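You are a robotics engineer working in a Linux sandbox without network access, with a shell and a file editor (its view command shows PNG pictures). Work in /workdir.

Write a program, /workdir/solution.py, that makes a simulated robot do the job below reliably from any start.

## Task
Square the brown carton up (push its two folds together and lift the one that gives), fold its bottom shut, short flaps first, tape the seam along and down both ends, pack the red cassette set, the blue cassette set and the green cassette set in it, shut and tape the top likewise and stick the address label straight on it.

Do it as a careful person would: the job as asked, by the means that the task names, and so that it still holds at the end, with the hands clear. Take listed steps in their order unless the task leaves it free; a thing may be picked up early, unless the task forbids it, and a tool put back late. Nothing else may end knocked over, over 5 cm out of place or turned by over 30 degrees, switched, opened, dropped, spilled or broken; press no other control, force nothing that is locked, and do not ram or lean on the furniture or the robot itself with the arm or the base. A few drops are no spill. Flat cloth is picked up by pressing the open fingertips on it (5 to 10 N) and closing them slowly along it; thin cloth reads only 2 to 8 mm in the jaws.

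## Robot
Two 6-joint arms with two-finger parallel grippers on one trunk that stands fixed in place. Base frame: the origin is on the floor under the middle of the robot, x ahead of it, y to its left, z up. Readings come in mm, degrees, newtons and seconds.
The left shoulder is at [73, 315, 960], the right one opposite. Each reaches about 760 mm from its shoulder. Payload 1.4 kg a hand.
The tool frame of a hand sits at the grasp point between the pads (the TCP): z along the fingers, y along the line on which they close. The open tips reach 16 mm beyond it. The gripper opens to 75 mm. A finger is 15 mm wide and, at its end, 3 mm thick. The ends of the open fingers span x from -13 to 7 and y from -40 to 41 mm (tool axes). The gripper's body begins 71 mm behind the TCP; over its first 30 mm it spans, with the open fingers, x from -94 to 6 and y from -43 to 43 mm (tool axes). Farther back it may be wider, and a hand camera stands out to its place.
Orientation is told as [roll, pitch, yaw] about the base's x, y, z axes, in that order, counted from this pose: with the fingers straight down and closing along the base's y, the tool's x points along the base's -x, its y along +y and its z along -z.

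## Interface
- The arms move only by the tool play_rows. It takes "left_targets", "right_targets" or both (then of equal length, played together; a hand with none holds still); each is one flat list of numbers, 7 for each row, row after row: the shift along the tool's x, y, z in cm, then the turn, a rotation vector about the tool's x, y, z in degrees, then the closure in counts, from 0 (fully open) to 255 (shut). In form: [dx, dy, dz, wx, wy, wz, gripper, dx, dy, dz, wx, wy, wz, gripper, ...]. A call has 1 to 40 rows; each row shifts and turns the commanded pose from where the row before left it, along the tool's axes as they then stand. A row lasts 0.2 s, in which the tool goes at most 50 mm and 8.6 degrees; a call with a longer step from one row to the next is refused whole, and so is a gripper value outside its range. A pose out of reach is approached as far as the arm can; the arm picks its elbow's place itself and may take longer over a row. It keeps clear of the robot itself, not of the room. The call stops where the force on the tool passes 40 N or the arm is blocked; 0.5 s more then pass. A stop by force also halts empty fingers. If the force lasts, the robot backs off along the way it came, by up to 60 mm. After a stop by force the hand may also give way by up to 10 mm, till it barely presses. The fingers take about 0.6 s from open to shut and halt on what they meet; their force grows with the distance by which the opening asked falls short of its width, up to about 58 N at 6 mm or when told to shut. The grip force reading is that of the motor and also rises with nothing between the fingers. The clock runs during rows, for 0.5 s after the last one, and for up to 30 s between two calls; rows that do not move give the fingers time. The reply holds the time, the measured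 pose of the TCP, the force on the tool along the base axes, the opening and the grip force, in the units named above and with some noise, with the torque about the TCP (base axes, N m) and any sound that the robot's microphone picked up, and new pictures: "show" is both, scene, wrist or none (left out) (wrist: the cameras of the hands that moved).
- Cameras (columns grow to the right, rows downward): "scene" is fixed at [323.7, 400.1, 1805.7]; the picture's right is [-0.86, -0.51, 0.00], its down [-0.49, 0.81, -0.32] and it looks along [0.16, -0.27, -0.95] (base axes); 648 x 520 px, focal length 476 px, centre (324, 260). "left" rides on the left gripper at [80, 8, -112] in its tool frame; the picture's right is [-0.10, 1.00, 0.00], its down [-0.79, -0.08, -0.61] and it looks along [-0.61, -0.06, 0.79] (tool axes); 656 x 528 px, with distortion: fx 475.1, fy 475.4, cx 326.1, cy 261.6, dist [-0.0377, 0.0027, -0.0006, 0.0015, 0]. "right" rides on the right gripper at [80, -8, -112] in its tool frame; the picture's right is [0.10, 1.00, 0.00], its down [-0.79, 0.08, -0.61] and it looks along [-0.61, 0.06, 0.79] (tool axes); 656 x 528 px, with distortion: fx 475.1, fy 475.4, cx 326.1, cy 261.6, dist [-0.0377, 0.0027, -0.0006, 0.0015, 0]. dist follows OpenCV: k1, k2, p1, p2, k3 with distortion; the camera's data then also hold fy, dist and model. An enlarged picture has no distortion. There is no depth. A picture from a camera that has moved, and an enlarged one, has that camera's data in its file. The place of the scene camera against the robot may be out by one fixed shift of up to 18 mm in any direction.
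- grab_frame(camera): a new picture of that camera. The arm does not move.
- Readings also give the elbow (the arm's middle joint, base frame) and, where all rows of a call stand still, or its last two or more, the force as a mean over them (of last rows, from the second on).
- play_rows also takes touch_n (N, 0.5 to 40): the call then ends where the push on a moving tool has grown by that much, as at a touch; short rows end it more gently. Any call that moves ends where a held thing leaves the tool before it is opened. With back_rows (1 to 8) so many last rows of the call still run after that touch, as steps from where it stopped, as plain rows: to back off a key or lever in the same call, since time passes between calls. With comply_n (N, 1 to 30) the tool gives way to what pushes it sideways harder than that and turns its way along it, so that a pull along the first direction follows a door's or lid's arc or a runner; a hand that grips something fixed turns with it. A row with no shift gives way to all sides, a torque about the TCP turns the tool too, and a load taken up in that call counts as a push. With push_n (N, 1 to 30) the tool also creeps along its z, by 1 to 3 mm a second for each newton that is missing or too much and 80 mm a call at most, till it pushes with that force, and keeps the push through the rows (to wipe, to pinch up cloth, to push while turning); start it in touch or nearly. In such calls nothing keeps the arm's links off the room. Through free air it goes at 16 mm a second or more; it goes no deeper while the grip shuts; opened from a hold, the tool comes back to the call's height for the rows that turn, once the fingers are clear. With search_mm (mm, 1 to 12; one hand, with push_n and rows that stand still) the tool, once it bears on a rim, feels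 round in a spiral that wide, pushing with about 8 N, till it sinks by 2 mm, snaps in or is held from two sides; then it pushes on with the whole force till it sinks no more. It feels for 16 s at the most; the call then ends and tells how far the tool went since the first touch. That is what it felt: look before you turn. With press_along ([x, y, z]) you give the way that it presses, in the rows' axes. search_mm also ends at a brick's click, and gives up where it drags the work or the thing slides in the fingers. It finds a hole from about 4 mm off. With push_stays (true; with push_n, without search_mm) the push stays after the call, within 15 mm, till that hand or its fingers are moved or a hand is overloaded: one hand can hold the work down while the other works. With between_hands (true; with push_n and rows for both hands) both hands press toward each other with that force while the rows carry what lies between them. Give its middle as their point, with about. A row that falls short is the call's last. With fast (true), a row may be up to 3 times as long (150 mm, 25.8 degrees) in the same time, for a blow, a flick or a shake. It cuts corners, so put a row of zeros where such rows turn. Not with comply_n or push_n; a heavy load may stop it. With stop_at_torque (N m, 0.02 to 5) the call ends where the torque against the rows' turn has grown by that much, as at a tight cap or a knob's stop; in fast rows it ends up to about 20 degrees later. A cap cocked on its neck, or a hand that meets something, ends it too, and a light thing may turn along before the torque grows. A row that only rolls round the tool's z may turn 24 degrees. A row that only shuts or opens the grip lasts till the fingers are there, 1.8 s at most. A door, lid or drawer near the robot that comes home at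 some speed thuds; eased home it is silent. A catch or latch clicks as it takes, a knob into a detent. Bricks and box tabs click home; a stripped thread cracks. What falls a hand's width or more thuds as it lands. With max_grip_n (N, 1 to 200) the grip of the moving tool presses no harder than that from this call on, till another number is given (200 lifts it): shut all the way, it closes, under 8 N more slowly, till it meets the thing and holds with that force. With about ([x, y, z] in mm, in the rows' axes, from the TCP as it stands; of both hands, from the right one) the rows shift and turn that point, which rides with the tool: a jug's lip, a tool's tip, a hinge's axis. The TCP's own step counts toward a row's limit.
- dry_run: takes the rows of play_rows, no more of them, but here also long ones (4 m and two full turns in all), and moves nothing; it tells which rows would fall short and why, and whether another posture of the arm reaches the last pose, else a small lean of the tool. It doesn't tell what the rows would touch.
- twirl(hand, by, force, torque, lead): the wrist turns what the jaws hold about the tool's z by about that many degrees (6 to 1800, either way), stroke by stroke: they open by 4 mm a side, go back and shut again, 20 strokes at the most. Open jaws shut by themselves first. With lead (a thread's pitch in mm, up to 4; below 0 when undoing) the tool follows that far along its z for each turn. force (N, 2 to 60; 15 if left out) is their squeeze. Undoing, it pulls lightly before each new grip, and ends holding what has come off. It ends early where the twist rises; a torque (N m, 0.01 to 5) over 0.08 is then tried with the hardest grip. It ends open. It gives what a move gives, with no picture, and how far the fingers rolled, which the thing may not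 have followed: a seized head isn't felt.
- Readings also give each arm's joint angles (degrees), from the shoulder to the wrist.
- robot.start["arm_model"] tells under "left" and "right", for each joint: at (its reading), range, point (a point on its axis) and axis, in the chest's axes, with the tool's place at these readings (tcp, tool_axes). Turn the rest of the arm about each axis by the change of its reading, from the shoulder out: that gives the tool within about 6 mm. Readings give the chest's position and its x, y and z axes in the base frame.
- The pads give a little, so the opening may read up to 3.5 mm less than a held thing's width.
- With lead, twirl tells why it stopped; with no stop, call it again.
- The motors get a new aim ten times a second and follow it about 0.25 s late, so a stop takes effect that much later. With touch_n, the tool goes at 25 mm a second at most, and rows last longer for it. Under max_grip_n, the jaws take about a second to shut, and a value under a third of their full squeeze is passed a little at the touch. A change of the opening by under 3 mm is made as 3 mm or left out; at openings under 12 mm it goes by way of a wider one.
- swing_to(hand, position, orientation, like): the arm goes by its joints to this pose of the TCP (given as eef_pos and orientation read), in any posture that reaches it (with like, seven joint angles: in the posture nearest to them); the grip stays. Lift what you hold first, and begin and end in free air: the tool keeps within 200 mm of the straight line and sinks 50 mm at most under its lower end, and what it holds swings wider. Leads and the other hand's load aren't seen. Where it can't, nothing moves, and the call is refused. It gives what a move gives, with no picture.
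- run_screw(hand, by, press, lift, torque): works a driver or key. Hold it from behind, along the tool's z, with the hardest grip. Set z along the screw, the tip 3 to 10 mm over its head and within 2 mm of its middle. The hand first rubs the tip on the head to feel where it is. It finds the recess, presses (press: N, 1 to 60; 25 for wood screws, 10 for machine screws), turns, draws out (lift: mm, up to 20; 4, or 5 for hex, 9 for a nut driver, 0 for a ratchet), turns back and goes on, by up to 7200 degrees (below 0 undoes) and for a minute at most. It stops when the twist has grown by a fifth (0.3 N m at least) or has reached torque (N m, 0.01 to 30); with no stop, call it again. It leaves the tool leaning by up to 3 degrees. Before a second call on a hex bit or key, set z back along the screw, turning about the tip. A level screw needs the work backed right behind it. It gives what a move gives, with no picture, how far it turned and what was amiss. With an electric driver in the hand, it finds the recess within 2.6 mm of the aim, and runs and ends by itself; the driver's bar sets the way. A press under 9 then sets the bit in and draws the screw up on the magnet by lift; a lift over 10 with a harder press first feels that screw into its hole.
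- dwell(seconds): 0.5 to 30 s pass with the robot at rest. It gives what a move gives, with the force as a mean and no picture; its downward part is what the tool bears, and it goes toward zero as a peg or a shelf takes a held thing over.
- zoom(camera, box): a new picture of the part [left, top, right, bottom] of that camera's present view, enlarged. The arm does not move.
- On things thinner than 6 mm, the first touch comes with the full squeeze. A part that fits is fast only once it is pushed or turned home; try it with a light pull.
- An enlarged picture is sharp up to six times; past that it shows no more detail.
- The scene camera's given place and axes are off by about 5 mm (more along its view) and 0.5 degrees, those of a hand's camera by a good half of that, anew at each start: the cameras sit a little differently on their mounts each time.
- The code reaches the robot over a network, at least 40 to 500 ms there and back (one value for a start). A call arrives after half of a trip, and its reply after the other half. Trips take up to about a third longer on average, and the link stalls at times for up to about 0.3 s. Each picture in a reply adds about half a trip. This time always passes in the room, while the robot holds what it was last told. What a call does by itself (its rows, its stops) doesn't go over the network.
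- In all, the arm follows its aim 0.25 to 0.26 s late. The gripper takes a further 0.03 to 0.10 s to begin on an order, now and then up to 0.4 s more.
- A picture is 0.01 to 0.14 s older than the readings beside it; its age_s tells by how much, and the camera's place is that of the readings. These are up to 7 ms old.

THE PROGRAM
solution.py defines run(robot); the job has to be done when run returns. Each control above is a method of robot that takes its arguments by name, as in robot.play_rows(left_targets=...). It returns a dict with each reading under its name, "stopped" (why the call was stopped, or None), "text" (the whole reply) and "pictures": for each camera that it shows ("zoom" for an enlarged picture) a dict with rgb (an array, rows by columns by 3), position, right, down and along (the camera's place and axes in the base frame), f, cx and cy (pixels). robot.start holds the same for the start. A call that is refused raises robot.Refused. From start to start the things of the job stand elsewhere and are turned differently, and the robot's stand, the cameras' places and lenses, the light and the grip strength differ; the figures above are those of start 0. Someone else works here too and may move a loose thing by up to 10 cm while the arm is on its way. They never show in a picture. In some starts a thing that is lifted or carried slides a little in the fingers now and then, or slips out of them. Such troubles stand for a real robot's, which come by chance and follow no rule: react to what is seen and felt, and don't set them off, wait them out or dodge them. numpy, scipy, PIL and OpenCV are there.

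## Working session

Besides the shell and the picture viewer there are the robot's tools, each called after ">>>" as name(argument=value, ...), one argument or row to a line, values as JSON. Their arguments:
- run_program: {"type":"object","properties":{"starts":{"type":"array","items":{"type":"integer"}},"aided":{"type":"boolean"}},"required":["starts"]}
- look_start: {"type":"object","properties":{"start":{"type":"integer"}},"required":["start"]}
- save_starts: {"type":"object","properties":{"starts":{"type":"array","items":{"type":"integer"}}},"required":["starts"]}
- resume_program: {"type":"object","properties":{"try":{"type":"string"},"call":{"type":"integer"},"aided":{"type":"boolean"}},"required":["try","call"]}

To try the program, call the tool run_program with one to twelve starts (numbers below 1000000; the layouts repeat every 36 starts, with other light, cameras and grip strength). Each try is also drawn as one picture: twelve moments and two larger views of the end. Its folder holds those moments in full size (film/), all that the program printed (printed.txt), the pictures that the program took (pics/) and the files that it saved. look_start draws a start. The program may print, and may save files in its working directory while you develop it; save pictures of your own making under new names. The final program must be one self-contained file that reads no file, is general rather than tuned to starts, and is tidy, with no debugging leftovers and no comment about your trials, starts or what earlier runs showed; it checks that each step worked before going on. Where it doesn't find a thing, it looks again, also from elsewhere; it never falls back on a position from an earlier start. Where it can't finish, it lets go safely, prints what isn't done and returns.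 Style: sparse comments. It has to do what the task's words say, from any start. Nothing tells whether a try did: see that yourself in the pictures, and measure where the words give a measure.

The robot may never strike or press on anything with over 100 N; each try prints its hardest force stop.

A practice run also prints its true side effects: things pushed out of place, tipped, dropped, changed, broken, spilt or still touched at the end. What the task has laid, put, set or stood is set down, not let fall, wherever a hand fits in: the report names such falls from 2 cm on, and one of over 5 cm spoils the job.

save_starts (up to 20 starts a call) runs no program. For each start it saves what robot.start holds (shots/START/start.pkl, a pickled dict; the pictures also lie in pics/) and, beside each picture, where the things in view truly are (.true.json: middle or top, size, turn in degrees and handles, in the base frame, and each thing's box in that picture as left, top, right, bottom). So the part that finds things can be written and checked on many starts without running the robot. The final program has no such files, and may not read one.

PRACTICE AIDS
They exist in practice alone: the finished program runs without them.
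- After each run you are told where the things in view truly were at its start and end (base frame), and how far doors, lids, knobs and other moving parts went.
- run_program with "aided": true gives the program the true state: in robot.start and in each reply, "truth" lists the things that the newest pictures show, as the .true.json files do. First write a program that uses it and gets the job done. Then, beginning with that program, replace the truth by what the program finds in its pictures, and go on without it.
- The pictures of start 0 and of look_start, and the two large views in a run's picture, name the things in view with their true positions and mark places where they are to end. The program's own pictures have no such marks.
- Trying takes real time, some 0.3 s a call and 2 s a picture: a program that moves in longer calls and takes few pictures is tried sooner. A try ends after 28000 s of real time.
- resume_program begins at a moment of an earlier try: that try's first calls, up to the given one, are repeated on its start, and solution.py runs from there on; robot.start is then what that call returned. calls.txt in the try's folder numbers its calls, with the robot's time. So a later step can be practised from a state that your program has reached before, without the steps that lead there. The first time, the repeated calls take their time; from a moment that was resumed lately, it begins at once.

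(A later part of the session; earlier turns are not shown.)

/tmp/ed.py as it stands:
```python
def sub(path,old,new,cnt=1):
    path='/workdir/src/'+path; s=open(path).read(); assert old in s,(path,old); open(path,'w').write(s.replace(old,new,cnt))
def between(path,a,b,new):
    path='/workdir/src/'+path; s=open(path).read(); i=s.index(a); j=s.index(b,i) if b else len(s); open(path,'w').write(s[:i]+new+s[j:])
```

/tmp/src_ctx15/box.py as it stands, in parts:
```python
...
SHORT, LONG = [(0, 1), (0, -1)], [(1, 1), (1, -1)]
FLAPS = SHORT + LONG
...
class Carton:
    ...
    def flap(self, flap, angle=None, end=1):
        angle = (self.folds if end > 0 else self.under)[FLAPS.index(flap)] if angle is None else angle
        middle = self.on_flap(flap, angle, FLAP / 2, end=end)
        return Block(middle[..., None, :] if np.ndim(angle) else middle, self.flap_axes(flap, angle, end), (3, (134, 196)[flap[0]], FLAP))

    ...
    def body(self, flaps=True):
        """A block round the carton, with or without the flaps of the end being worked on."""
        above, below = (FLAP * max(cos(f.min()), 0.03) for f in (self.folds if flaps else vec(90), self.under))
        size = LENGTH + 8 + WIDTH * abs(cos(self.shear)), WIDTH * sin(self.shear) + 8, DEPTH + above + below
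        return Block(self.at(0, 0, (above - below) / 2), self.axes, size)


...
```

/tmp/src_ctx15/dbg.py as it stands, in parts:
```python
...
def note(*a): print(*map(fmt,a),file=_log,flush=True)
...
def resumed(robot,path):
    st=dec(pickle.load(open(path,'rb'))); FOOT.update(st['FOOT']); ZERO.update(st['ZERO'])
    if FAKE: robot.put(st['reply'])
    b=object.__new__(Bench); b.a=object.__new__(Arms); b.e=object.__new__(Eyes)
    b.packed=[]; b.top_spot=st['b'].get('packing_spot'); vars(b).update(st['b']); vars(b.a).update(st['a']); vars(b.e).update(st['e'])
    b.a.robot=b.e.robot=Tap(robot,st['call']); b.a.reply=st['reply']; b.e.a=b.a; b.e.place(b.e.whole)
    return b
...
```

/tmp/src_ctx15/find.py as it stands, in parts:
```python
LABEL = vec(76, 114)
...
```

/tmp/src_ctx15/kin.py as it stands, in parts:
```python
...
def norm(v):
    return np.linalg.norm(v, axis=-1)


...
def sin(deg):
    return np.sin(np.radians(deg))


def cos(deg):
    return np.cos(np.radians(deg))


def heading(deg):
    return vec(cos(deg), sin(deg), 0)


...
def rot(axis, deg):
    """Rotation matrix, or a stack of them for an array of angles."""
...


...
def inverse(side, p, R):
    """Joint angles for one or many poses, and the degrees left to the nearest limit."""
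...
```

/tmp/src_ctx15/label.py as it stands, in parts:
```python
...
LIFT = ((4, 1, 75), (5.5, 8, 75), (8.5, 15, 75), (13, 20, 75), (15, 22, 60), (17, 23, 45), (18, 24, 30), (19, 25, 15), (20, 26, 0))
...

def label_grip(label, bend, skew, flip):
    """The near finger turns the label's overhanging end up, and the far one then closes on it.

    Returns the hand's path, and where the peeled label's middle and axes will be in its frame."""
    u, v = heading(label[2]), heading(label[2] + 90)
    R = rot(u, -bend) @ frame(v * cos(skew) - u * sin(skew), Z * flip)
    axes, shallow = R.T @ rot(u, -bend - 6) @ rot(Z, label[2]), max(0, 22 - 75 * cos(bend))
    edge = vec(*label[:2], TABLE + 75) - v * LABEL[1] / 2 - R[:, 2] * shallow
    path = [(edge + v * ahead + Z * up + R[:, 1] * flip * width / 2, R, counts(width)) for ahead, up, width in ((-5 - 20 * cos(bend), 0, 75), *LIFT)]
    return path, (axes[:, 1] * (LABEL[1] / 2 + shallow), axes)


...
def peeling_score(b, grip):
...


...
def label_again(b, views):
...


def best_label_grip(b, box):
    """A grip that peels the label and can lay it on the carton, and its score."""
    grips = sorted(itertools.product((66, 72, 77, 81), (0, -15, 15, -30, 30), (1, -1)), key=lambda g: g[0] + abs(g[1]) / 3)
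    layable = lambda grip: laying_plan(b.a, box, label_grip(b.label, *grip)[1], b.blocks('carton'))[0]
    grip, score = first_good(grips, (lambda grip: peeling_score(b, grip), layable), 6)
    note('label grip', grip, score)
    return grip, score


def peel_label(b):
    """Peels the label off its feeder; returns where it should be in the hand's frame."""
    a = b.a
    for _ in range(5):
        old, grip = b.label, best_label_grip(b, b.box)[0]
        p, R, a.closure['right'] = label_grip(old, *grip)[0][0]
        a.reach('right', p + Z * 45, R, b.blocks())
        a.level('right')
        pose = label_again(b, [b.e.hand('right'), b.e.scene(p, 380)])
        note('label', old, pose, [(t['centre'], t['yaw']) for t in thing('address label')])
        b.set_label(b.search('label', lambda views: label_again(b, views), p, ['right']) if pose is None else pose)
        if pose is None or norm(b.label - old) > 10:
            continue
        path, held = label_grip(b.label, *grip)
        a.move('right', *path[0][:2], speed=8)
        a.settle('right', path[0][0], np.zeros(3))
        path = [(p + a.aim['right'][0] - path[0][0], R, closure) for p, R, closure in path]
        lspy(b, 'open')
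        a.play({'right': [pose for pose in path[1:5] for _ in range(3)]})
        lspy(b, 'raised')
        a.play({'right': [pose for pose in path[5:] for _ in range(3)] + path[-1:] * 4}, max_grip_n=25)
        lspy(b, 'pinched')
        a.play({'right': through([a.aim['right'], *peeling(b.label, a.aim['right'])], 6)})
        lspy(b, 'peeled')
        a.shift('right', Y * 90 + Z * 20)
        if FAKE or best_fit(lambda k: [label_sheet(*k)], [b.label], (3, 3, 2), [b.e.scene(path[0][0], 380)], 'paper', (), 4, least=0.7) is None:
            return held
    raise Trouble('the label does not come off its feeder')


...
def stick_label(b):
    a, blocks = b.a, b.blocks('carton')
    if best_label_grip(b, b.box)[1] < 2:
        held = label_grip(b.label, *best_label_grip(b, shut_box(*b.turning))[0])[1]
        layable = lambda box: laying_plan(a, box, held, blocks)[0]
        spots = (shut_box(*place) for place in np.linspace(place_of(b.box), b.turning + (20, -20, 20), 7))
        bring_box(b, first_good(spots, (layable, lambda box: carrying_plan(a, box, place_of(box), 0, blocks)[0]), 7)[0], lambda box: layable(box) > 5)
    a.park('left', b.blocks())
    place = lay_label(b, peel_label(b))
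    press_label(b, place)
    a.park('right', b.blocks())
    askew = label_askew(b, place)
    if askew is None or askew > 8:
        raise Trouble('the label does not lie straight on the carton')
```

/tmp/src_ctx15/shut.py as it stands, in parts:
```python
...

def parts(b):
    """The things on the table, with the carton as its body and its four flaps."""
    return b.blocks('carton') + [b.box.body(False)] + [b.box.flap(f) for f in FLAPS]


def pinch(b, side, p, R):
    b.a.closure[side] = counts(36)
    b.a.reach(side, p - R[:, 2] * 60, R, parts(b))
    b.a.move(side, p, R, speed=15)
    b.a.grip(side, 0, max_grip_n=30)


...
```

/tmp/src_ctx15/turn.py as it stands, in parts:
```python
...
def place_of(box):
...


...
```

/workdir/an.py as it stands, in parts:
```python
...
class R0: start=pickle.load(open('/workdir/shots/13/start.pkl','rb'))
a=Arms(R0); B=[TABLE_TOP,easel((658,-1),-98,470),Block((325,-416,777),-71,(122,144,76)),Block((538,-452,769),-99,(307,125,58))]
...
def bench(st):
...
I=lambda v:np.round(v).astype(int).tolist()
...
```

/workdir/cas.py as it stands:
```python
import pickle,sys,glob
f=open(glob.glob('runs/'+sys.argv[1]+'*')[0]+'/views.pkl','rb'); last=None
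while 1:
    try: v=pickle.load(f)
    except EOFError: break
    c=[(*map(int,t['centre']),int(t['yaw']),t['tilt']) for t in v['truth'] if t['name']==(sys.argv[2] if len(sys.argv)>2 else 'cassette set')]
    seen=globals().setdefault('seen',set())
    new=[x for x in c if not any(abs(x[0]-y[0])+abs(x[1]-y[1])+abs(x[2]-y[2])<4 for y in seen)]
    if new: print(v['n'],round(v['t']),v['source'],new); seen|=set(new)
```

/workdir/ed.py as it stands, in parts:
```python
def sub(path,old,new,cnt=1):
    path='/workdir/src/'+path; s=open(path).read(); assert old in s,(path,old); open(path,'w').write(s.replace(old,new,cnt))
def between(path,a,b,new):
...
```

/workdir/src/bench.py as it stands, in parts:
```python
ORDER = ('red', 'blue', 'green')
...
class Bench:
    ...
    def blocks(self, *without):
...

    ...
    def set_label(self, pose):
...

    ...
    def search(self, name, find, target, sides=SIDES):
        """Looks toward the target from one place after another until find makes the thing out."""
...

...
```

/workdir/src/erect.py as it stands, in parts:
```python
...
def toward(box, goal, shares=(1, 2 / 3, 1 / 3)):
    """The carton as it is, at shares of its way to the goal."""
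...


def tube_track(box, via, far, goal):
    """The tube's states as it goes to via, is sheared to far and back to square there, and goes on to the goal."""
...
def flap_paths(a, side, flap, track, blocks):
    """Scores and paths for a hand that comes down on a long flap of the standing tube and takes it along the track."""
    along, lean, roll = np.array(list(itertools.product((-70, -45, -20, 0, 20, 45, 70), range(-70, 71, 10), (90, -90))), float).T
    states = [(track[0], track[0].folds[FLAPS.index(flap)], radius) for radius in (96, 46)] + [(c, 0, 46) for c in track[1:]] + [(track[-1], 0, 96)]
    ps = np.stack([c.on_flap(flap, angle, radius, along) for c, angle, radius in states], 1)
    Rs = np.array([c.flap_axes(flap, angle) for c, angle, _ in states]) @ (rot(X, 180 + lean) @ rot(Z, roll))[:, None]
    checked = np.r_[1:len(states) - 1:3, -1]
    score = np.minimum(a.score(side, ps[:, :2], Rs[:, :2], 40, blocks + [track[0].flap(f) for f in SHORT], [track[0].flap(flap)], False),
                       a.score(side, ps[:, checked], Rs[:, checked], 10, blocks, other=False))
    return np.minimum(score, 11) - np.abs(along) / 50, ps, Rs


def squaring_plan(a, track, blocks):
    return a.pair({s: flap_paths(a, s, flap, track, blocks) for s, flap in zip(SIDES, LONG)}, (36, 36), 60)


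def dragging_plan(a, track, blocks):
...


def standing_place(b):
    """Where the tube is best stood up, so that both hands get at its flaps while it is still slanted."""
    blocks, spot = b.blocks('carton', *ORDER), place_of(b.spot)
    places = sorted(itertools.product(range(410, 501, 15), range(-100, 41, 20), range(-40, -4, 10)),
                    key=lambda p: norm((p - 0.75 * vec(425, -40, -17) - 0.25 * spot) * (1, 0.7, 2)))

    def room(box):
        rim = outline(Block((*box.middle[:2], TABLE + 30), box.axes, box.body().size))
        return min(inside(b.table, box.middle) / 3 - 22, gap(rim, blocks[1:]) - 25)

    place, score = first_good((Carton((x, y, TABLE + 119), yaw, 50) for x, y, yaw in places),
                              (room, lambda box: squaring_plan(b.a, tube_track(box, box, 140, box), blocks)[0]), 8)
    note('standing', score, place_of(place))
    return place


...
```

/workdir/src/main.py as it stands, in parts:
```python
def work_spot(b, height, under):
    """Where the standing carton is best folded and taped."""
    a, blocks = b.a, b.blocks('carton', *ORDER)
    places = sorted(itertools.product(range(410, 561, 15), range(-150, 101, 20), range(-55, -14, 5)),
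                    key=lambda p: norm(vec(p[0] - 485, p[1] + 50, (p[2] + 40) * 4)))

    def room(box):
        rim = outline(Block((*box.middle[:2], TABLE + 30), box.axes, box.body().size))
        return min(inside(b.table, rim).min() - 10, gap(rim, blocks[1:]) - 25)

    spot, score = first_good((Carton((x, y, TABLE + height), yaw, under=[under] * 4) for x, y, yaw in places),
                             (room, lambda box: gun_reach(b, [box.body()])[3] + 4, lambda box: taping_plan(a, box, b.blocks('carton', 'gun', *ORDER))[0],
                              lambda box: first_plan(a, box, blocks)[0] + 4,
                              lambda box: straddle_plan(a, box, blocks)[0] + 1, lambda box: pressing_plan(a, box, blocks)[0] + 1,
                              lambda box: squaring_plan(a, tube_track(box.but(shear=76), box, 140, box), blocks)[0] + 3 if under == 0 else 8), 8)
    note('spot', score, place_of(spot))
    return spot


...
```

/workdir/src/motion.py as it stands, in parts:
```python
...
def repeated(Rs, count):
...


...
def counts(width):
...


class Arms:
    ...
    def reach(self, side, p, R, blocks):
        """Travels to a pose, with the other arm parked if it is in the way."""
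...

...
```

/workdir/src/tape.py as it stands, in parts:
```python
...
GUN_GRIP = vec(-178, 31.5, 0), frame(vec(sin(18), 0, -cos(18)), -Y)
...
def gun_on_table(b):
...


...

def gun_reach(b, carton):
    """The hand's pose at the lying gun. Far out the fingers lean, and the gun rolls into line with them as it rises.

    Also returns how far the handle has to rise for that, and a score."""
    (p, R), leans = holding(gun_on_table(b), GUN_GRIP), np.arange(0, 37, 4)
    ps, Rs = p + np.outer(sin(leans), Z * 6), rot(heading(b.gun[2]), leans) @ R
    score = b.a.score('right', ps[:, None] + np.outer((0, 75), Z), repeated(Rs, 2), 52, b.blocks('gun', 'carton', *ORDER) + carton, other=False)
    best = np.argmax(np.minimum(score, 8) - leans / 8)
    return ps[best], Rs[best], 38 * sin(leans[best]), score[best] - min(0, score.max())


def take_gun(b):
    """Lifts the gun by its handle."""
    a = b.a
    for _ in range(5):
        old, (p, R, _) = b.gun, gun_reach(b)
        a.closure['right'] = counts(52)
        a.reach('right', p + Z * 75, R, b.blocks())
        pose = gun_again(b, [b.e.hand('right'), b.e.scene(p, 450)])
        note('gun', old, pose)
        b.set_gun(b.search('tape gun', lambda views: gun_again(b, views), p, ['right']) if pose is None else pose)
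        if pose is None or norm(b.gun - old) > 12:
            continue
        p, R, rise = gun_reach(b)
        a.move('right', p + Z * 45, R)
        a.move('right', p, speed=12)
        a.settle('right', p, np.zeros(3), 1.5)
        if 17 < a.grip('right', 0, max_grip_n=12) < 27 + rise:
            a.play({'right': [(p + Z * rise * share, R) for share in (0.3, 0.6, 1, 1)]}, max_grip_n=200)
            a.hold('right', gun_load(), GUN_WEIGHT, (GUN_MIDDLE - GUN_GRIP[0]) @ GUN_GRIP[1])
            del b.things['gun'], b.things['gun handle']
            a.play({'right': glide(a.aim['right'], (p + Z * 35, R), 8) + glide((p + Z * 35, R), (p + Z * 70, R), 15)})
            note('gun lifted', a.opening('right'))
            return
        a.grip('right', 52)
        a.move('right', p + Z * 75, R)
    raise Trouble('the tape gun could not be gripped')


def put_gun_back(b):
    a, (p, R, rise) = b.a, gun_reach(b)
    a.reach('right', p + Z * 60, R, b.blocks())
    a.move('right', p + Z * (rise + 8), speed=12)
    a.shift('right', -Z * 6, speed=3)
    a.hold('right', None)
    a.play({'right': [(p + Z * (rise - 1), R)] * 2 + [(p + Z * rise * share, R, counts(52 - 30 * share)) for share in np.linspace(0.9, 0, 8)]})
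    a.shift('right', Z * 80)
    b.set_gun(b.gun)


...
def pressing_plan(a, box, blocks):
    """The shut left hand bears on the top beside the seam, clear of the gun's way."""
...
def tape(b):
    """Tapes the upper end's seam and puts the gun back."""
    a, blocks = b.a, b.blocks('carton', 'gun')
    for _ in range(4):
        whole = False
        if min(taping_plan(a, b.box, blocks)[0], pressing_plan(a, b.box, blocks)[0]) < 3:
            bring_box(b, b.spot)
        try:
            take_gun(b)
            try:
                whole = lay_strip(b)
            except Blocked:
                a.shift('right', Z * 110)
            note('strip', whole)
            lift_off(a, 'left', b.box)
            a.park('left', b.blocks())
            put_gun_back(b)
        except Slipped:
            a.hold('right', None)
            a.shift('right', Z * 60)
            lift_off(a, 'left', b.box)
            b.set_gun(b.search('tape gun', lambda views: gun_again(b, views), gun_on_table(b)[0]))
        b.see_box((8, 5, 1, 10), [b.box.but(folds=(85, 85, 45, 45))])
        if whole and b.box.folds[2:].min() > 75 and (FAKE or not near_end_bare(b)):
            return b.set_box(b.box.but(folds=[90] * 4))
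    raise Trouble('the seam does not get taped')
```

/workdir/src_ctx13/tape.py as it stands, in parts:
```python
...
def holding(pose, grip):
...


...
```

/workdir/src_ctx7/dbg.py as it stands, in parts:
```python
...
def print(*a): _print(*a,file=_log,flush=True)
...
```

```bash
cd /workdir && cat > /tmp/e2.py <<'EOF'
import sys; sys.path.insert(0,'/workdir')
from ed import *
between('tape.py','def gun_reach','def take_gun','''def gun_reach(b, blocks):
    """The hand's pose at the lying gun. Far out the fingers lean, and the gun rolls into line with them as it rises.

    Also returns how far the handle has to rise for that, and a score."""
    (p, R), leans = holding(gun_on_table(b), GUN_GRIP), np.arange(0, 37, 4)
    ps, Rs = p + np.outer(sin(leans), Z * 6), rot(heading(b.gun[2]), leans) @ R
    around = b.blocks('gun', 'carton', *ORDER) + blocks
    score = np.minimum(b.a.score('right', ps[:, None] + np.outer((0, 75), Z), repeated(Rs, 2), 52, around, other=False), 8) - leans / 8
    best = np.argmax(score)
    return ps[best], Rs[best], 38 * sin(leans[best]), score[best]


def gun_hindrance(b, box):
    return gun_reach(b, [])[3] - gun_reach(b, [box.body()])[3]


''')
sub('tape.py','''        old, (p, R, _) = b.gun, gun_reach(b)
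        a.closure['right'] = counts(52)
        a.reach('right', p + Z * 75, R, b.blocks())''','''        old, (p, R, *_) = b.gun, gun_reach(b, carton_parts(b.box))
        a.closure['right'] = counts(52)
        a.reach('right', p + Z * 75, R, parts(b))''')
sub('tape.py','''        p, R, rise = gun_reach(b)
        a.move''','''        p, R, rise, score = gun_reach(b, carton_parts(b.box))
        note('gun reach', rise, score)
        a.move''')
sub('tape.py','''    a, (p, R, rise) = b.a, gun_reach(b)
    a.reach('right', p + Z * 60, R, b.blocks())''','''    a, (p, R, rise, _) = b.a, gun_reach(b, carton_parts(b.box))
    a.reach('right', p + Z * 60, R, parts(b))''')
sub('tape.py','''pressing_plan(a, b.box, blocks)[0]) < 3:''','''pressing_plan(a, b.box, blocks)[0], 10 - gun_hindrance(b, b.box)) < 3:''')
between('shut.py','def parts(b)','def pinch(','''def carton_parts(box):
    return [box.body(False)] + [box.flap(f) for f in FLAPS]


def parts(b):
    """The things on the table, with the carton as its body and its four flaps."""
    return b.blocks('carton') + carton_parts(b.box)


''')
sub('main.py','lambda box: gun_reach(b, [box.body()])[3] + 4','lambda box: 9 - gun_hindrance(b, box)')
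# label
sub('label.py','rot(u, -bend - 6)','rot(u, -bend - 2)')
sub('label.py','(axes[:, 1] * (LABEL[1] / 2 + shallow), axes)','(axes[:, 1] * (LABEL[1] / 2 + shallow - 9), axes)')
sub('label.py','def label_grip(label, bend, skew, flip):','def label_grip(label, bend, skew, flip, spare):')
sub('label.py','"""The near finger turns the label\'s overhanging end up, and the far one then closes on it.','"""The near finger comes down spare short of the label\'s overhanging end and turns it up; the far one then closes on it.')
sub('label.py','((-5 - 20 * cos(bend), 0, 75), *LIFT)','((-spare, 0, 75), *LIFT)')
sub('label.py','''    grips = sorted(itertools.product((66, 72, 77, 81), (0, -15, 15, -30, 30), (1, -1)), key=lambda g: g[0] + abs(g[1]) / 3)''',
 '''    grips = sorted(itertools.product((66, 72, 77, 81), (0, -15, 15, -30, 30), (1, -1), (10, 3)), key=lambda g: g[0] + abs(g[1]) / 3 - 3 * g[3])''')
sub('label.py','''    a = b.a
    for _ in range(5):
        old, grip''','''    a, sure = b.a, False
    for _ in range(6):
        old, grip''')
sub('label.py','''        b.set_label(b.search('label', lambda views: label_again(b, views), p, ['right']) if pose is None else pose)
        if pose is None or norm(b.label - old) > 10:
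            continue
''','''        if pose is None and not sure:
            b.set_label(b.search('label', lambda views: label_again(b, views), p, ['right']))
            sure = True
            continue
        b.set_label(old if pose is None else pose)
        sure = False
        if norm(b.label - old) > 10:
            continue
''')
EOF
python3 /tmp/e2.py; ./mk3.sh 12 - ; cat > /tmp/t1.py <<'EOF'
import sys,time; sys.path.insert(0,'/workdir')
from an import *
for st in (15,19,21,13):
    b=resumed(R0,f'/workdir/runs/077_start{st}/ck_4.pkl'); a=b.a; box=b.box; t=time.time()
    b.standing=standing_place(b); blocks=b.blocks('carton')
    print(st,I(place_of(box)),box.shear,I(box.folds),'spot',I(place_of(b.spot)),time.time()-t); t=time.time()
    print('  sq',[round(squaring_plan(a,tube_track(box,box,140,g),blocks)[0],1) for g in toward(box,b.spot,(1,.5,0))],squaring_plan(a,tube_track(box,b.standing,140,b.standing),blocks)[0],
       'drag',[round(dragging_plan(a,tube_track(box,g,None,g),blocks)[0],1) for g in toward(box,b.standing)],time.time()-t)
    s=b.standing
    print('  from standing',[round(squaring_plan(a,tube_track(s,s,140,g),blocks)[0],1) for g in toward(s,b.spot,(1,.5,0))])
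for st in (33,30,27):
    b=bench(st); print(st,b.label); 
    g=sorted(((round(peeling_score(b,g),1),g) for g in itertools.product((66,72,77,81,85),(0,-15,15,-30,30,45,-45),(1,-1),(10,3))),reverse=True); print(g[:6])
EOF
OMP_NUM_THREADS=1 python3 /tmp/t1.py
```

```text
standing 5.1 [410.  40. -20.]
15 [489, 46, -31] 58.82181716693944 [-2, -2, 0, 1] spot [470, 50, -30] 128.8297564983368
  sq [np.float64(0.2), np.float64(0.1), np.float64(0.1)] 0.8349442765554532 drag [np.float64(11.0), np.float64(11.0), np.float64(11.0)] 16.572816848754883
  from standing [np.float64(1.4), np.float64(1.8), np.float64(5.1)]
standing 8 [425. -40. -30.]
19 [509, 48, -51] 50.699555482672416 [-1, 3, -3, 0] spot [485, -30, -40] 39.38851308822632
  sq [np.float64(-18.4), np.float64(-20.3), np.float64(-19.4)] -16.394127570928312 drag [np.float64(11.0), np.float64(11.0), np.float64(11.0)] 17.0618417263031
  from standing [np.float64(5.1), np.float64(5.3), np.float64(9.6)]
standing 8 [425. -60. -30.]
21 [480, -37, -40] 52.873520961409184 [-1, 1, -3, 3] spot [485, -50, -40] 53.03582692146301
  sq [np.float64(-0.8), np.float64(-0.8), np.float64(-0.8)] 1.5964588115815204 drag [np.float64(11.0), np.float64(11.0), np.float64(11.0)] 17.79446268081665
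  from standing [np.float64(5.1), np.float64(5.1), np.float64(9.3)]
standing 8 [440. -60. -30.]
13 [485, -46, -40] 63.48657387101237 [-1, 0, -2, -1] spot [485, -50, -40] 27.764887809753418
  sq [np.float64(9.3), np.float64(9.3), np.float64(9.3)] 9.6 drag [np.float64(11.0), np.float64(11.0), np.float64(11.0)] 16.544352769851685
  from standing [np.float64(5.1), np.float64(8.2), np.float64(9.6)]
33 [ 252. -204.  -83.]
[(np.float64(5.3), (85, 30, 1, 3)), (np.float64(3.4), (85, 15, 1, 3)), (np.float64(3.1), (85, 45, 1, 3)), (np.float64(2.8), (81, 30, 1, 3)), (np.float64(2.0), (85, 45, 1, 10)), (np.float64(1.7), (85, 0, 1, 3))]
30 [ 278. -269.  -93.]
[(np.float64(15.0), (85, 30, -1, 3)), (np.float64(15.0), (85, 15, 1, 3)), (np.float64(15.0), (85, 15, -1, 3)), (np.float64(15.0), (85, 0, 1, 3)), (np.float64(15.0), (85, 0, -1, 10)), (np.float64(15.0), (85, 0, -1, 3))]
27 [ 273. -213. -106.]
[(np.float64(15.0), (85, 15, -1, 3)), (np.float64(15.0), (85, 0, -1, 3)), (np.float64(15.0), (85, -15, -1, 10)), (np.float64(15.0), (85, -15, -1, 3)), (np.float64(15.0), (81, 0, -1, 3)), (np.float64(15.0), (81, -15, -1, 10))]
```

```bash
cd /workdir && cat > /tmp/e3.py <<'EOF'
import sys; sys.path.insert(0,'/workdir')
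from ed import *
sub('label.py','itertools.product((66, 72, 77, 81), (0','itertools.product((66, 72, 77, 81, 85), (0')
sub('erect.py','''    checked = np.r_[1:len(states) - 1:3, -1]
    score = np.minimum(a.score(side, ps[:, :2], Rs[:, :2], 40, blocks + [track[0].flap(f) for f in SHORT], [track[0].flap(flap)], False),
                       a.score(side, ps[:, checked], Rs[:, checked], 10, blocks, other=False))
    return np.minimum(score, 11) - np.abs(along) / 50, ps, Rs
''','''    checked = np.linspace(2, len(states) - 1, 8).astype(int)
    score = np.minimum(a.score(side, ps[:, :2], Rs[:, :2], 40, blocks + [track[0].flap(f) for f in SHORT], [track[0].flap(flap)], False), 11)
    best = np.argsort(np.abs(along) / 50 - np.minimum(score, inverse(side, ps, Rs)[1].min(1)))[:48]
    score = np.minimum(score[best], a.score(side, ps[best][:, checked], Rs[best][:, checked], 10, blocks, other=False))
    return score - np.abs(along[best]) / 50, ps[best], Rs[best]
''')
sub('erect.py','(36, 36), 60)','(36, 36), 24)')
sub('erect.py','itertools.product(range(410, 501, 15), range(-100, 41, 20), range(-40, -4, 10))','itertools.product(range(410, 491, 20), range(-90, 61, 25), range(-40, -4, 10))')
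sub('erect.py','blocks)[0]), 8)\n    note(\'standing\'','blocks)[0]), 7)\n    note(\'standing\'')
EOF
python3 /tmp/e3.py; ./mk3.sh 12 - ; sed -i '/^for st in (33,30,27)/,$d' /tmp/t1.py; OMP_NUM_THREADS=1 python3 /tmp/t1.py | sed 's/np.float64//g'; grep -n -A12 "^def gap_between\|^def gap(" src/space.py
```

```text
standing 5.1 [410.  35. -20.]
15 [489, 46, -31] 58.82181716693944 [-2, -2, 0, 1] spot [470, 50, -30] 26.949055194854736
  sq [(0.2), (0.1), (0.1)] 0.8349442765554532 drag [(11.0), (11.0), (11.0)] 3.4089884757995605
  from standing [(1.2), (2.5), (5.1)]
standing 7 [430. -40. -30.]
19 [509, 48, -51] 50.699555482672416 [-1, 3, -3, 0] spot [485, -30, -40] 2.2819037437438965
  sq [(-18.4), (-20.3), (-19.4)] -18.18132936597194 drag [(11.0), (11.0), (11.0)] 3.3365671634674072
  from standing [(5.1), (5.1), (9.5)]
standing 7 [430. -65. -30.]
21 [480, -37, -40] 52.873520961409184 [-1, 1, -3, 3] spot [485, -50, -40] 5.845750093460083
  sq [(-0.8), (-0.8), (-0.8)] 1.7508531328475647 drag [(11.0), (11.0), (11.0)] 3.8521950244903564
  from standing [(5.1), (5.1), (9.4)]
standing 7 [430. -40. -30.]
13 [485, -46, -40] 63.48657387101237 [-1, 0, -2, -1] spot [485, -50, -40] 2.5038869380950928
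  sq [(9.3), (9.3), (9.3)] 9.6 drag [(11.0), (11.0), (11.0)] 3.7005581855773926
  from standing [(5.1), (7.8), (9.6)]
56:def gap(balls, blocks):
57-    """The least distance between the balls and the blocks."""
58-    least = np.full(balls.shape[:-2], 1e3)
59-    for block in blocks:
60-        least = np.minimum(least, (block.distance(balls[..., :3]) - balls[..., 3]).min(-1))
61-    return least
62-
63-
64:def gap_between(a, b):
65-    """The least distance between two arms; the robot wants more room round the links than round the hands."""
66-    ra, rb = (c[..., 3] + 9 * (np.arange(c.shape[-2]) < 12) for c in (a, b))
67-    return (norm(a[..., :, None, :3] - b[..., None, :, :3]) - ra[..., :, None] - rb[..., None, :]).min((-1, -2))
68-
69-
70-TABLE_TOP = Block((600, 0, TABLE - 50), 0, (1200, 2400, 100))
71-ROBOT_BODY = [Block((0, 0, 870), 0, (330, 900, 50)), Block((0, 0, 1200), 0, (70, 70, 700)),
72-              Block((0, 0, 1620), 0, (260, 420, 220))]
73-
74-
75-def hand(azimuth, tilt, roll=0.0):
76-    """Tool axes: fingers lean from straight down toward azimuth, then the hand rolls about them."""
```

```bash
cd /workdir && grep -l "left the tool" runs/0[67]*/log.txt | wc -l; for f in runs/07[3-7]*/log.txt; do grep -B2 -A1 "left the tool" $f | grep -v "^--" | cut -c1-130 | sed "s|^|${f:5:11} |"; done | head -70; python3 cas.py 077_start20 | tail -12;  python3 cas.py 077_start18 | tail -12
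```

```text
7
076_start4/ resync right [ 0.   1.3 -2.4  1.3  0.4 -0.4]
076_start4/ gun [ 574.4 -433.6  -94.4] [ 571.  -432.9  -93.8]
076_start4/ STOP 1465.0 stopped in row 6 (right hand): the held thing left the tool; the commanded pose is now the measured one
076_start4/   lift -1.2 (94.9)
076_start6/ bring [ 487.3  147.4 -104.4] [450. 210. -75.] 11 (green blue red)
076_start6/ pick green 0 [ 0.  0. 26.] [ 0.  0. -1.] 15.0 15.0
076_start6/ STOP 216.6 stopped in row 2 (left hand): the held thing left the tool; the commanded pose is now the measured one
076_start6/ pick green 0 [ 0.  0. 26.] [ 0.  0. -1.] 15.0 15.0
077_start13 label [ 293.5 -429.2  -71.9] [ 292.3 -424.6  -71.5] (((305.0 -424.0 815.0) -71.0))
077_start13   #808 open tip [ 240.7 -440.9  809.5] (((305.0 -424.0 815.0) -71.0 0)) [-0.79 -0.43 -0.89] 31.8
077_start13 STOP 1306.0 stopped in row 6 (right hand): the held thing left the tool; the commanded pose is now the measured one
077_start13 TROUBLE Slipped('a thing keeps slipping out of the fingers') stick_label peel_label play
077_start20 pick green 1 0 [-18.   0.  26.] [ 0.12  0.   -0.99] 1.0 [375.5  92. ]
077_start20    call 566 heard: thud
077_start20 STOP 1001.1 stopped in row 9 (left hand): the held thing left the tool; the commanded pose is now the measured one
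077_start20 pick green 0 0 [18.  0. 26.] [-0.12  0.   -0.99] 1.0 [375.5  92. ]
077_start23 clear red (red) 402 398 398
077_start23 pick red 0 0 [ 0.  0. 26.] [ 0.  0. -1.] 15.0 [349.5 440. ]
077_start23 STOP 261.5 stopped in row 6 (left hand): the held thing left the tool; the commanded pose is now the measured one
077_start23 pick red 0 0 [ 0.  0. 26.] [ 0.  0. -1.] 15.0 [349.5 440. ]
1 0 scene [(628, 250, 776, -145, 0), (464, 300, 776, 72, 0), (499, 453, 776, 58, 0)]
122 229 left [(405, 441, 776, -30, 0)]
136 249 left [(564, 503, 776, 30, 0)]
152 282 left [(506, 542, 776, -150, 0)]
503 880 left [(502, 46, 783, 96, 0)]
529 925 left [(450, 44, 780, -84, 0)]
553 981 left [(478, 91, 783, 88, 0), (426, 95, 780, -91, 0)]
571 1009 left [(536, 338, 758, -66, 90)]
1 0 scene [(522, 87, 776, 174, 0), (561, 179, 776, -25, 0), (573, 341, 776, -50, 0)]
122 218 left [(366, 362, 776, -90, 0)]
138 253 left [(523, 443, 776, 180, 0)]
232 378 left [(523, 499, 758, -180, 90), (618, 447, 778, 16, 132)]
```

```bash
cd /workdir && sed -n '/>> 9/,$p' runs/077_start20/log.txt | cut -c1-200 | head -50; echo ======; sed -n '/>> 2/,$p' runs/077_start18/log.txt | grep -v "lift\|seen\|moved" | cut -c1-170 | head -40; ls runs/077_start20; cat src/see.py | sed -n '/^def fit/,$p'
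```

```text
>> 9 pack it
pick red 1 0 [-18.   0.  26.] [ 0.24  0.   -0.97] 3.7 [501.5  44.6]
put [-1.5 -1.8 -2.8] 36.3 14.6
  lift 1.2 (93.9)
  seen [451.   40.8 789.2] 6.0 91.0 [-1.1  2.3  2.4  0. ] | W 89.2 Bb:90 Fb:90 Rb:90 ([451.   41.5 790. ]) ((-174.0 90))
packed red 3398.4 (((502.0 46.0 783.0) 96.0 0) ((564.0 503.0 776.0) 30.0 0) ((405.0 441.0 776.0) -30.0 0))
pick blue 1 0 [-28.   0.  26.] [ 0.24  0.   -0.97] 6.3 [451.   40.8]
resync left [-0.   1.6 -3.   1.6  0.1  0.2]
put [-0.7 -0.1 -4.4] 36.3 15.7
  lift 0.0 (90.7)
  seen [450.8  41.  789.2] 6.8 91.5 [-1.1  3.7  1.7 -0.5] | W 89.2 Bb:90 Fb:90 Rb:90 ([451.   41.5 790. ]) ((-174.0 90))
packed blue 2133.9 (((502.0 46.0 783.0) 96.0 0) ((450.0 44.0 780.0) -84.0 0) ((405.0 441.0 776.0) -30.0 0))
best 2.0
carry 8.9 [450.8  41.  789.2] [425.   90.  789.2] ([ 0.47 -0.86 -0.21] [ 0.1   0.97 -0.22])
moved? [-0.2 -1.6 -2.6 -0.8] 78.3 1430
span [ 1.7 74.1 23.4] [  0.6 -72.6  24.5]
  #544 squeezed W 89.2 Bb:90 Fb:90 Lb:90 Rb:90 ([451.   42.5 790. ]) ((-174.0 90)) (l (-6 -3 3) (0 8 0) 47.3) (r (-10 6 6) (0 -8 0) 0.0)
span 146.7 147.7
  #546 half W 89.2 Bb:90 Fb:90 Lb:90 Rb:90 ([434.  72. 792.]) ((-180.0 90)) (l (-9 -4 7) (0 5 -3) 47.5) (r (-6 6 11) (0 -6 -3) 0.0)
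span 146.7 147.4
  #548 carried W 89.2 Bb:90 Fb:90 Lb:90 Rb:90 ([426.5  92.5 790. ]) ((178.0 90)) (l (-9 -4 0) (-1 8 3) 47.0) (r (-8 6 5) (-2 -9 3) 0.0)
  lift -0.7 (75.0 75.1)
  seen [426.5  90.3 789.2] -1.9 91.3 [2.4 1.6 1.1 0.2] | W 89.2 Bb:90 Fb:90 Rb:90 ([426.5  92.5 790. ]) ((178.0 90))
pick green 1 0 [-18.   0.  26.] [ 0.12  0.   -0.99] 1.0 [375.5  92. ]
   call 566 heard: thud
STOP 1001.1 stopped in row 9 (left hand): the held thing left the tool; the commanded pose is now the measured one
pick green 0 0 [18.  0. 26.] [-0.12  0.   -0.99] 1.0 [375.5  92. ]
pick green 0 0 [18.  0. 26.] [-0.12  0.   -0.99] 1.0 [375.5  92. ]
pick green 0 0 [18.  0. 26.] [-0.12  0.   -0.99] 1.0 [375.5  92. ]
pick green 0 0 [18.  0. 26.] [-0.12  0.   -0.99] 1.0 [375.5  92. ]
pick green 0 0 [18.  0. 26.] [-0.12  0.   -0.99] 1.0 [375.5  92. ]
TROUBLE Trouble('the green cassette set could not be gripped') pack move_cassette pick_cassette
  lift -0.3 (84.4)
  seen [426.4  90.2 789.2] -1.8 91.0 [2.1 1.9 1.2 0.3] | W 89.2 Bb:90 Fb:90 Rb:90 ([426.5  92.5 790. ]) ((178.0 90))
pick green 0 0 [18.  0. 26.] [-0.12  0.   -0.99] 1.0 [375.4  91.7]
pick green 0 0 [18.  0. 26.] [-0.12  0.   -0.99] 1.0 [375.4  91.7]
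pick green 0 0 [18.  0. 26.] [-0.12  0.   -0.99] 1.0 [375.4  91.7]
pick green 0 0 [18.  0. 26.] [-0.12  0.   -0.99] 1.0 [375.4  91.7]
pick green 0 0 [18.  0. 26.] [-0.12  0.   -0.99] 1.0 [375.4  91.7]
TROUBLE Trouble('the green cassette set could not be gripped') pack move_cassette pick_cassette
  lift -0.0 (75.2)
  seen [426.6  90.3 789.2] -1.9 91.2 [-1.   1.6  1.   0. ] | W 89.2 Bb:90 Fb:90 Rb:90 ([426.5  92.5 790. ]) ((178.0 90))
pick green 0 0 [18.  0. 26.] [-0.12  0.   -0.99] 1.1 [375.6  92. ]
pick green 0 0 [18.  0. 26.] [-0.12  0.   -0.99] 1.1 [375.6  92. ]
pick green 0 0 [18.  0. 26.] [-0.12  0.   -0.99] 1.1 [375.6  92. ]
pick green 0 0 [18.  0. 26.] [-0.12  0.   -0.99] 1.1 [375.6  92. ]
pick green 0 0 [18.  0. 26.] [-0.12  0.   -0.99] 1.1 [375.6  92. ]
TROUBLE Trouble('the green cassette set could not be gripped') pack move_cassette pick_cassette
GAVE UP the green cassette set could not be gripped
======
>> 2 make room
bring [466.3 -87.2 -85. ] [480.  60. -75.] False 14
clear blue (blue red) 308 243 243
pick blue 0 0 [ 0.  0. 26.] [-0.42  0.   -0.91] 8.8 [359.5 360. ]
put [-2.2  2.8 -6.3] 36.6 12.6
clear red (red) 308 182 182
pick red 1 0 [ 0.  0. 26.] [-0.42  0.   -0.91] 15.0 [519.5 440. ]
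put [-1.    0.46 -0.3 ] 36.6 14.3
slide 13.4 [466.3 -87.2 -85. ] [480.  60. -75.]
bring [485.8  40.4 -78. ] [480.  60. -75.] True 1
== checkpoint 2 call 161 t 278.6 cpu 53.7
>> 3 open the carton
bring [485.8  40.4 -78. ] [480.  60. -75.] True 1
part 10.0 [ 0.22  0.67 -0.71] [ 0.75  0.16 -0.64]
resync left [-0.5 -0.2  0.9 -1.7  0.6 -1.7]
ledge 5.9 5.3 3.1 [  -0.2 -109.7    9. ]
under 8.6 [334.7 -13.8  10.2] [  -1.3 -110.7    7.7]
bring [494.4  43.7 -79.1] [480.  60. -75.] True 1
clear green (green) 350 31 31
pick green 1 0 [ 0.  0. 26.] [-0.42  0.   -0.91] 11.7 [559.5 520. ]
resync left [-0.2 -0.6  1.9 -1.1 -0.5 -0. ]
put [-35.2  -3.7 -26.7] 36.6 14.9
bring [494.4  44.5 -78.9] [480.  60. -75.] True 1
push 13.0 ([ 0.06 -0.3  -0.95] [ 0.2   0.04 -0.98])
  #256 over W 119.1  ([488.   83.  808.5]) ((-78.0 0)) (l (-2 0 -2) (0 1 3) 0.0) (r (-1 5 0) (0 -2 1) 0.0)
== checkpoint 3 call 265 t 429.0 cpu 68.1
>> 4 stand it up
stand 10.0 left [418.7 -27.7 898.4] [ 0.71 -0.65 -0.27]
  #273 pinched W 60.4 Bb:-15 ([504.5  22.  812. ]) ((-81.0 6)) (l (-1 2 -7) (0 0 0) 3.0) (r (-2 -1 1) (0 0 0) 0.0)
  #275 turned W 65.3 Bb:-4 ([487.5 -40.5 864.5]) ((-40.0 86)) (l (2 0 3) (-1 0 -2) 3.0) (r (-2 -1 1) (0 0 -1) 0.0)
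== checkpoint 4 call 287 t 467.0 cpu 69.9
>> 5 square it
square 6.2 62.5 140.0
  #296 pinched W 64.0 Bb:-2 Ft:1 ([486.5 -42.  859. ]) ((-41.0 90)) (l (1 0 0) (1 -1 2) 3.0) (r (1 0 0) (1 0 0) 3.0)
  #298 sheared W 92.2 Lb:-2 Ft:2 ([494.5 -49.5 861.5]) ((-40.0 89)) (l (-2 1 -3) (-2 2 0) 3.0) (r (-5 -1 -1) (2 0 2) 3.0)
== checkpoint 5 call 306 t 502.0 cpu 74.7
>> 6 fold the bottom shut
straddle 9.9 [[-0.59  0.   -0.81] [ 0.    1.   -0.  ] [ 0.81 -0.   -0.59]]
right [  5.  -21.3  42.5] left [-59.   -0.8  41.9]
right [  0.1 -21.8  40.2] left [-59.1  -0.9  41.8]
calls.txt
ck_0.pkl
ck_1.pkl
ck_2.pkl
ck_3.pkl
ck_4.pkl
ck_5.pkl
ck_6.pkl
ck_7.pkl
ck_8.pkl
film
film.png
log.txt
pics
printed.txt
solution.py
views.pkl
def fit(shape, guess, sigma, views, colour, others=(), spacing=7.0):
    """The values near guess for which the edges of the blocks shape(values) lie on edges in the views.

    Also returns the share of the outline that the pictures bear out and the length of it in sight."""
    guess, sigma, random = np.array(guess, float), np.array(sigma, float), np.random.default_rng(0)
    samples, values = edge_samples(shape(guess), spacing), guess
    for spread in (1, 0.5, 0.2, 0.06):
        blocks = shape(values)
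        points = edge_points(blocks, samples)[0]
        moves = np.array([edge_points(shape(values + 0.01 * s), samples)[0] - points for s in np.diag(sigma)]) * 100
        reach = 2 + 2 * spread * np.percentile(norm(norm(moves).T), 90)
        offsets = np.linspace(-reach, reach, 101)
        parts = [edge_evidence(v, blocks, samples, colour, list(others), offsets) for v in views]
        seen, normals, outline, evidence = map(np.concatenate, zip(*parts))
        if outline.sum() < 5:
            return guess, 0.0, 0.0
        slopes, rows = (moves[:, seen] * normals).sum(-1) * 50 / reach, np.arange(len(seen))
        best, scatter = np.zeros(len(guess)), np.full(len(guess), float(spread))
        for width in (9, 7, 5, 3, 2, 1):
            smooth = ndimage.uniform_filter1d(ndimage.maximum_filter1d(evidence, width), width + 1 - width % 2)
            trials = best + scatter * random.normal(size=(300, len(guess)))
            score = smooth[rows, np.clip(np.rint(trials @ slopes).astype(int) + 50, 0, 100)].sum(1)
            elite = trials[np.argsort(norm(trials + (values - guess) / sigma) ** 2 * 0.5 - score)[:20]]
            best, scatter = elite.mean(0), elite.std(0) * 1.2 + 0.03 * spread
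        values = values + best * sigma
    found = ndimage.maximum_filter1d(evidence, int(150 / reach) | 1)[rows, np.clip(np.rint(best @ slopes).astype(int) + 50, 0, 100)]
    return values, (found[outline] > 0.3).mean(), outline.sum() * spacing


CELL = 5.0
GROUND = np.stack(np.meshgrid(np.arange(150, 880, CELL), np.arange(-850, 800, CELL), [TABLE], indexing='ij'), -1)[:, :, 0]


def plan_of(views, colour, height, others=()):
    """For each cell of the table, how well the views agree on that colour at that height; nan where none sees it."""
    points, total, count = GROUND + Z * height, 0, 0
    for view in views:
        free = (view.sample(view.free, points) > 0.9) & (first_hit(view.p, points, others) > 1)
        total, count = total + free * view.sample(view.mask(colour), points), count + free
    return total / np.where(count, count, np.nan)


def patch(yaw, size, offset=(0, 0), rim=15.0):
    """A template for plans: a rectangle against its surround."""
    half = np.ceil((norm(vec(*size)) / 2 + norm(vec(*offset)) + rim) / CELL)
    cells = np.stack(np.meshgrid(*[np.arange(-half, half + 1) * CELL] * 2, indexing='ij'), -1) @ rot(Z, yaw)[:2, :2]
    beyond = (np.abs(cells - offset) - np.divide(size, 2)).max(-1)
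    inner, outer = beyond < 0, (beyond > 0) & (beyond < rim)
    return inner / inner.sum() - 0.7 * outer / outer.sum()


def locate(layers, period=180, count=3, least=0.2):
    """The few (x, y, yaw) at which the layers, each a plan with a patch's size and offset, match best."""
    yaws, found = np.arange(0, period, 5), []
    scores = np.array([sum(cv2.filter2D(np.nan_to_num(plan, nan=0.15), -1, patch(yaw, *form)) for plan, *form in layers) for yaw in yaws])
    while len(found) < count and scores.max() > least * len(layers):
        k, i, j = np.unravel_index(np.argmax(scores), scores.shape)
        found.append(vec(*GROUND[i, j, :2], wrap(yaws[k])))
        scores[np.abs(wrap(yaws - yaws[k], period)) < 30, max(i - 3, 0):i + 4, max(j - 3, 0):j + 4] = 0
    return found


def best_fit(shape, guesses, *details, least=0.55):
    """Of the fits from several guesses, the values that the pictures bear out best; None if they bear out none."""
    values, best = None, least
    for guess in guesses:
        found, support, _ = fit(shape, guess, *details)
        if support > best:
            values, best = found, support
        if best > 0.85:
            break
    SUPPORT[0] = best * 100
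    return values
```

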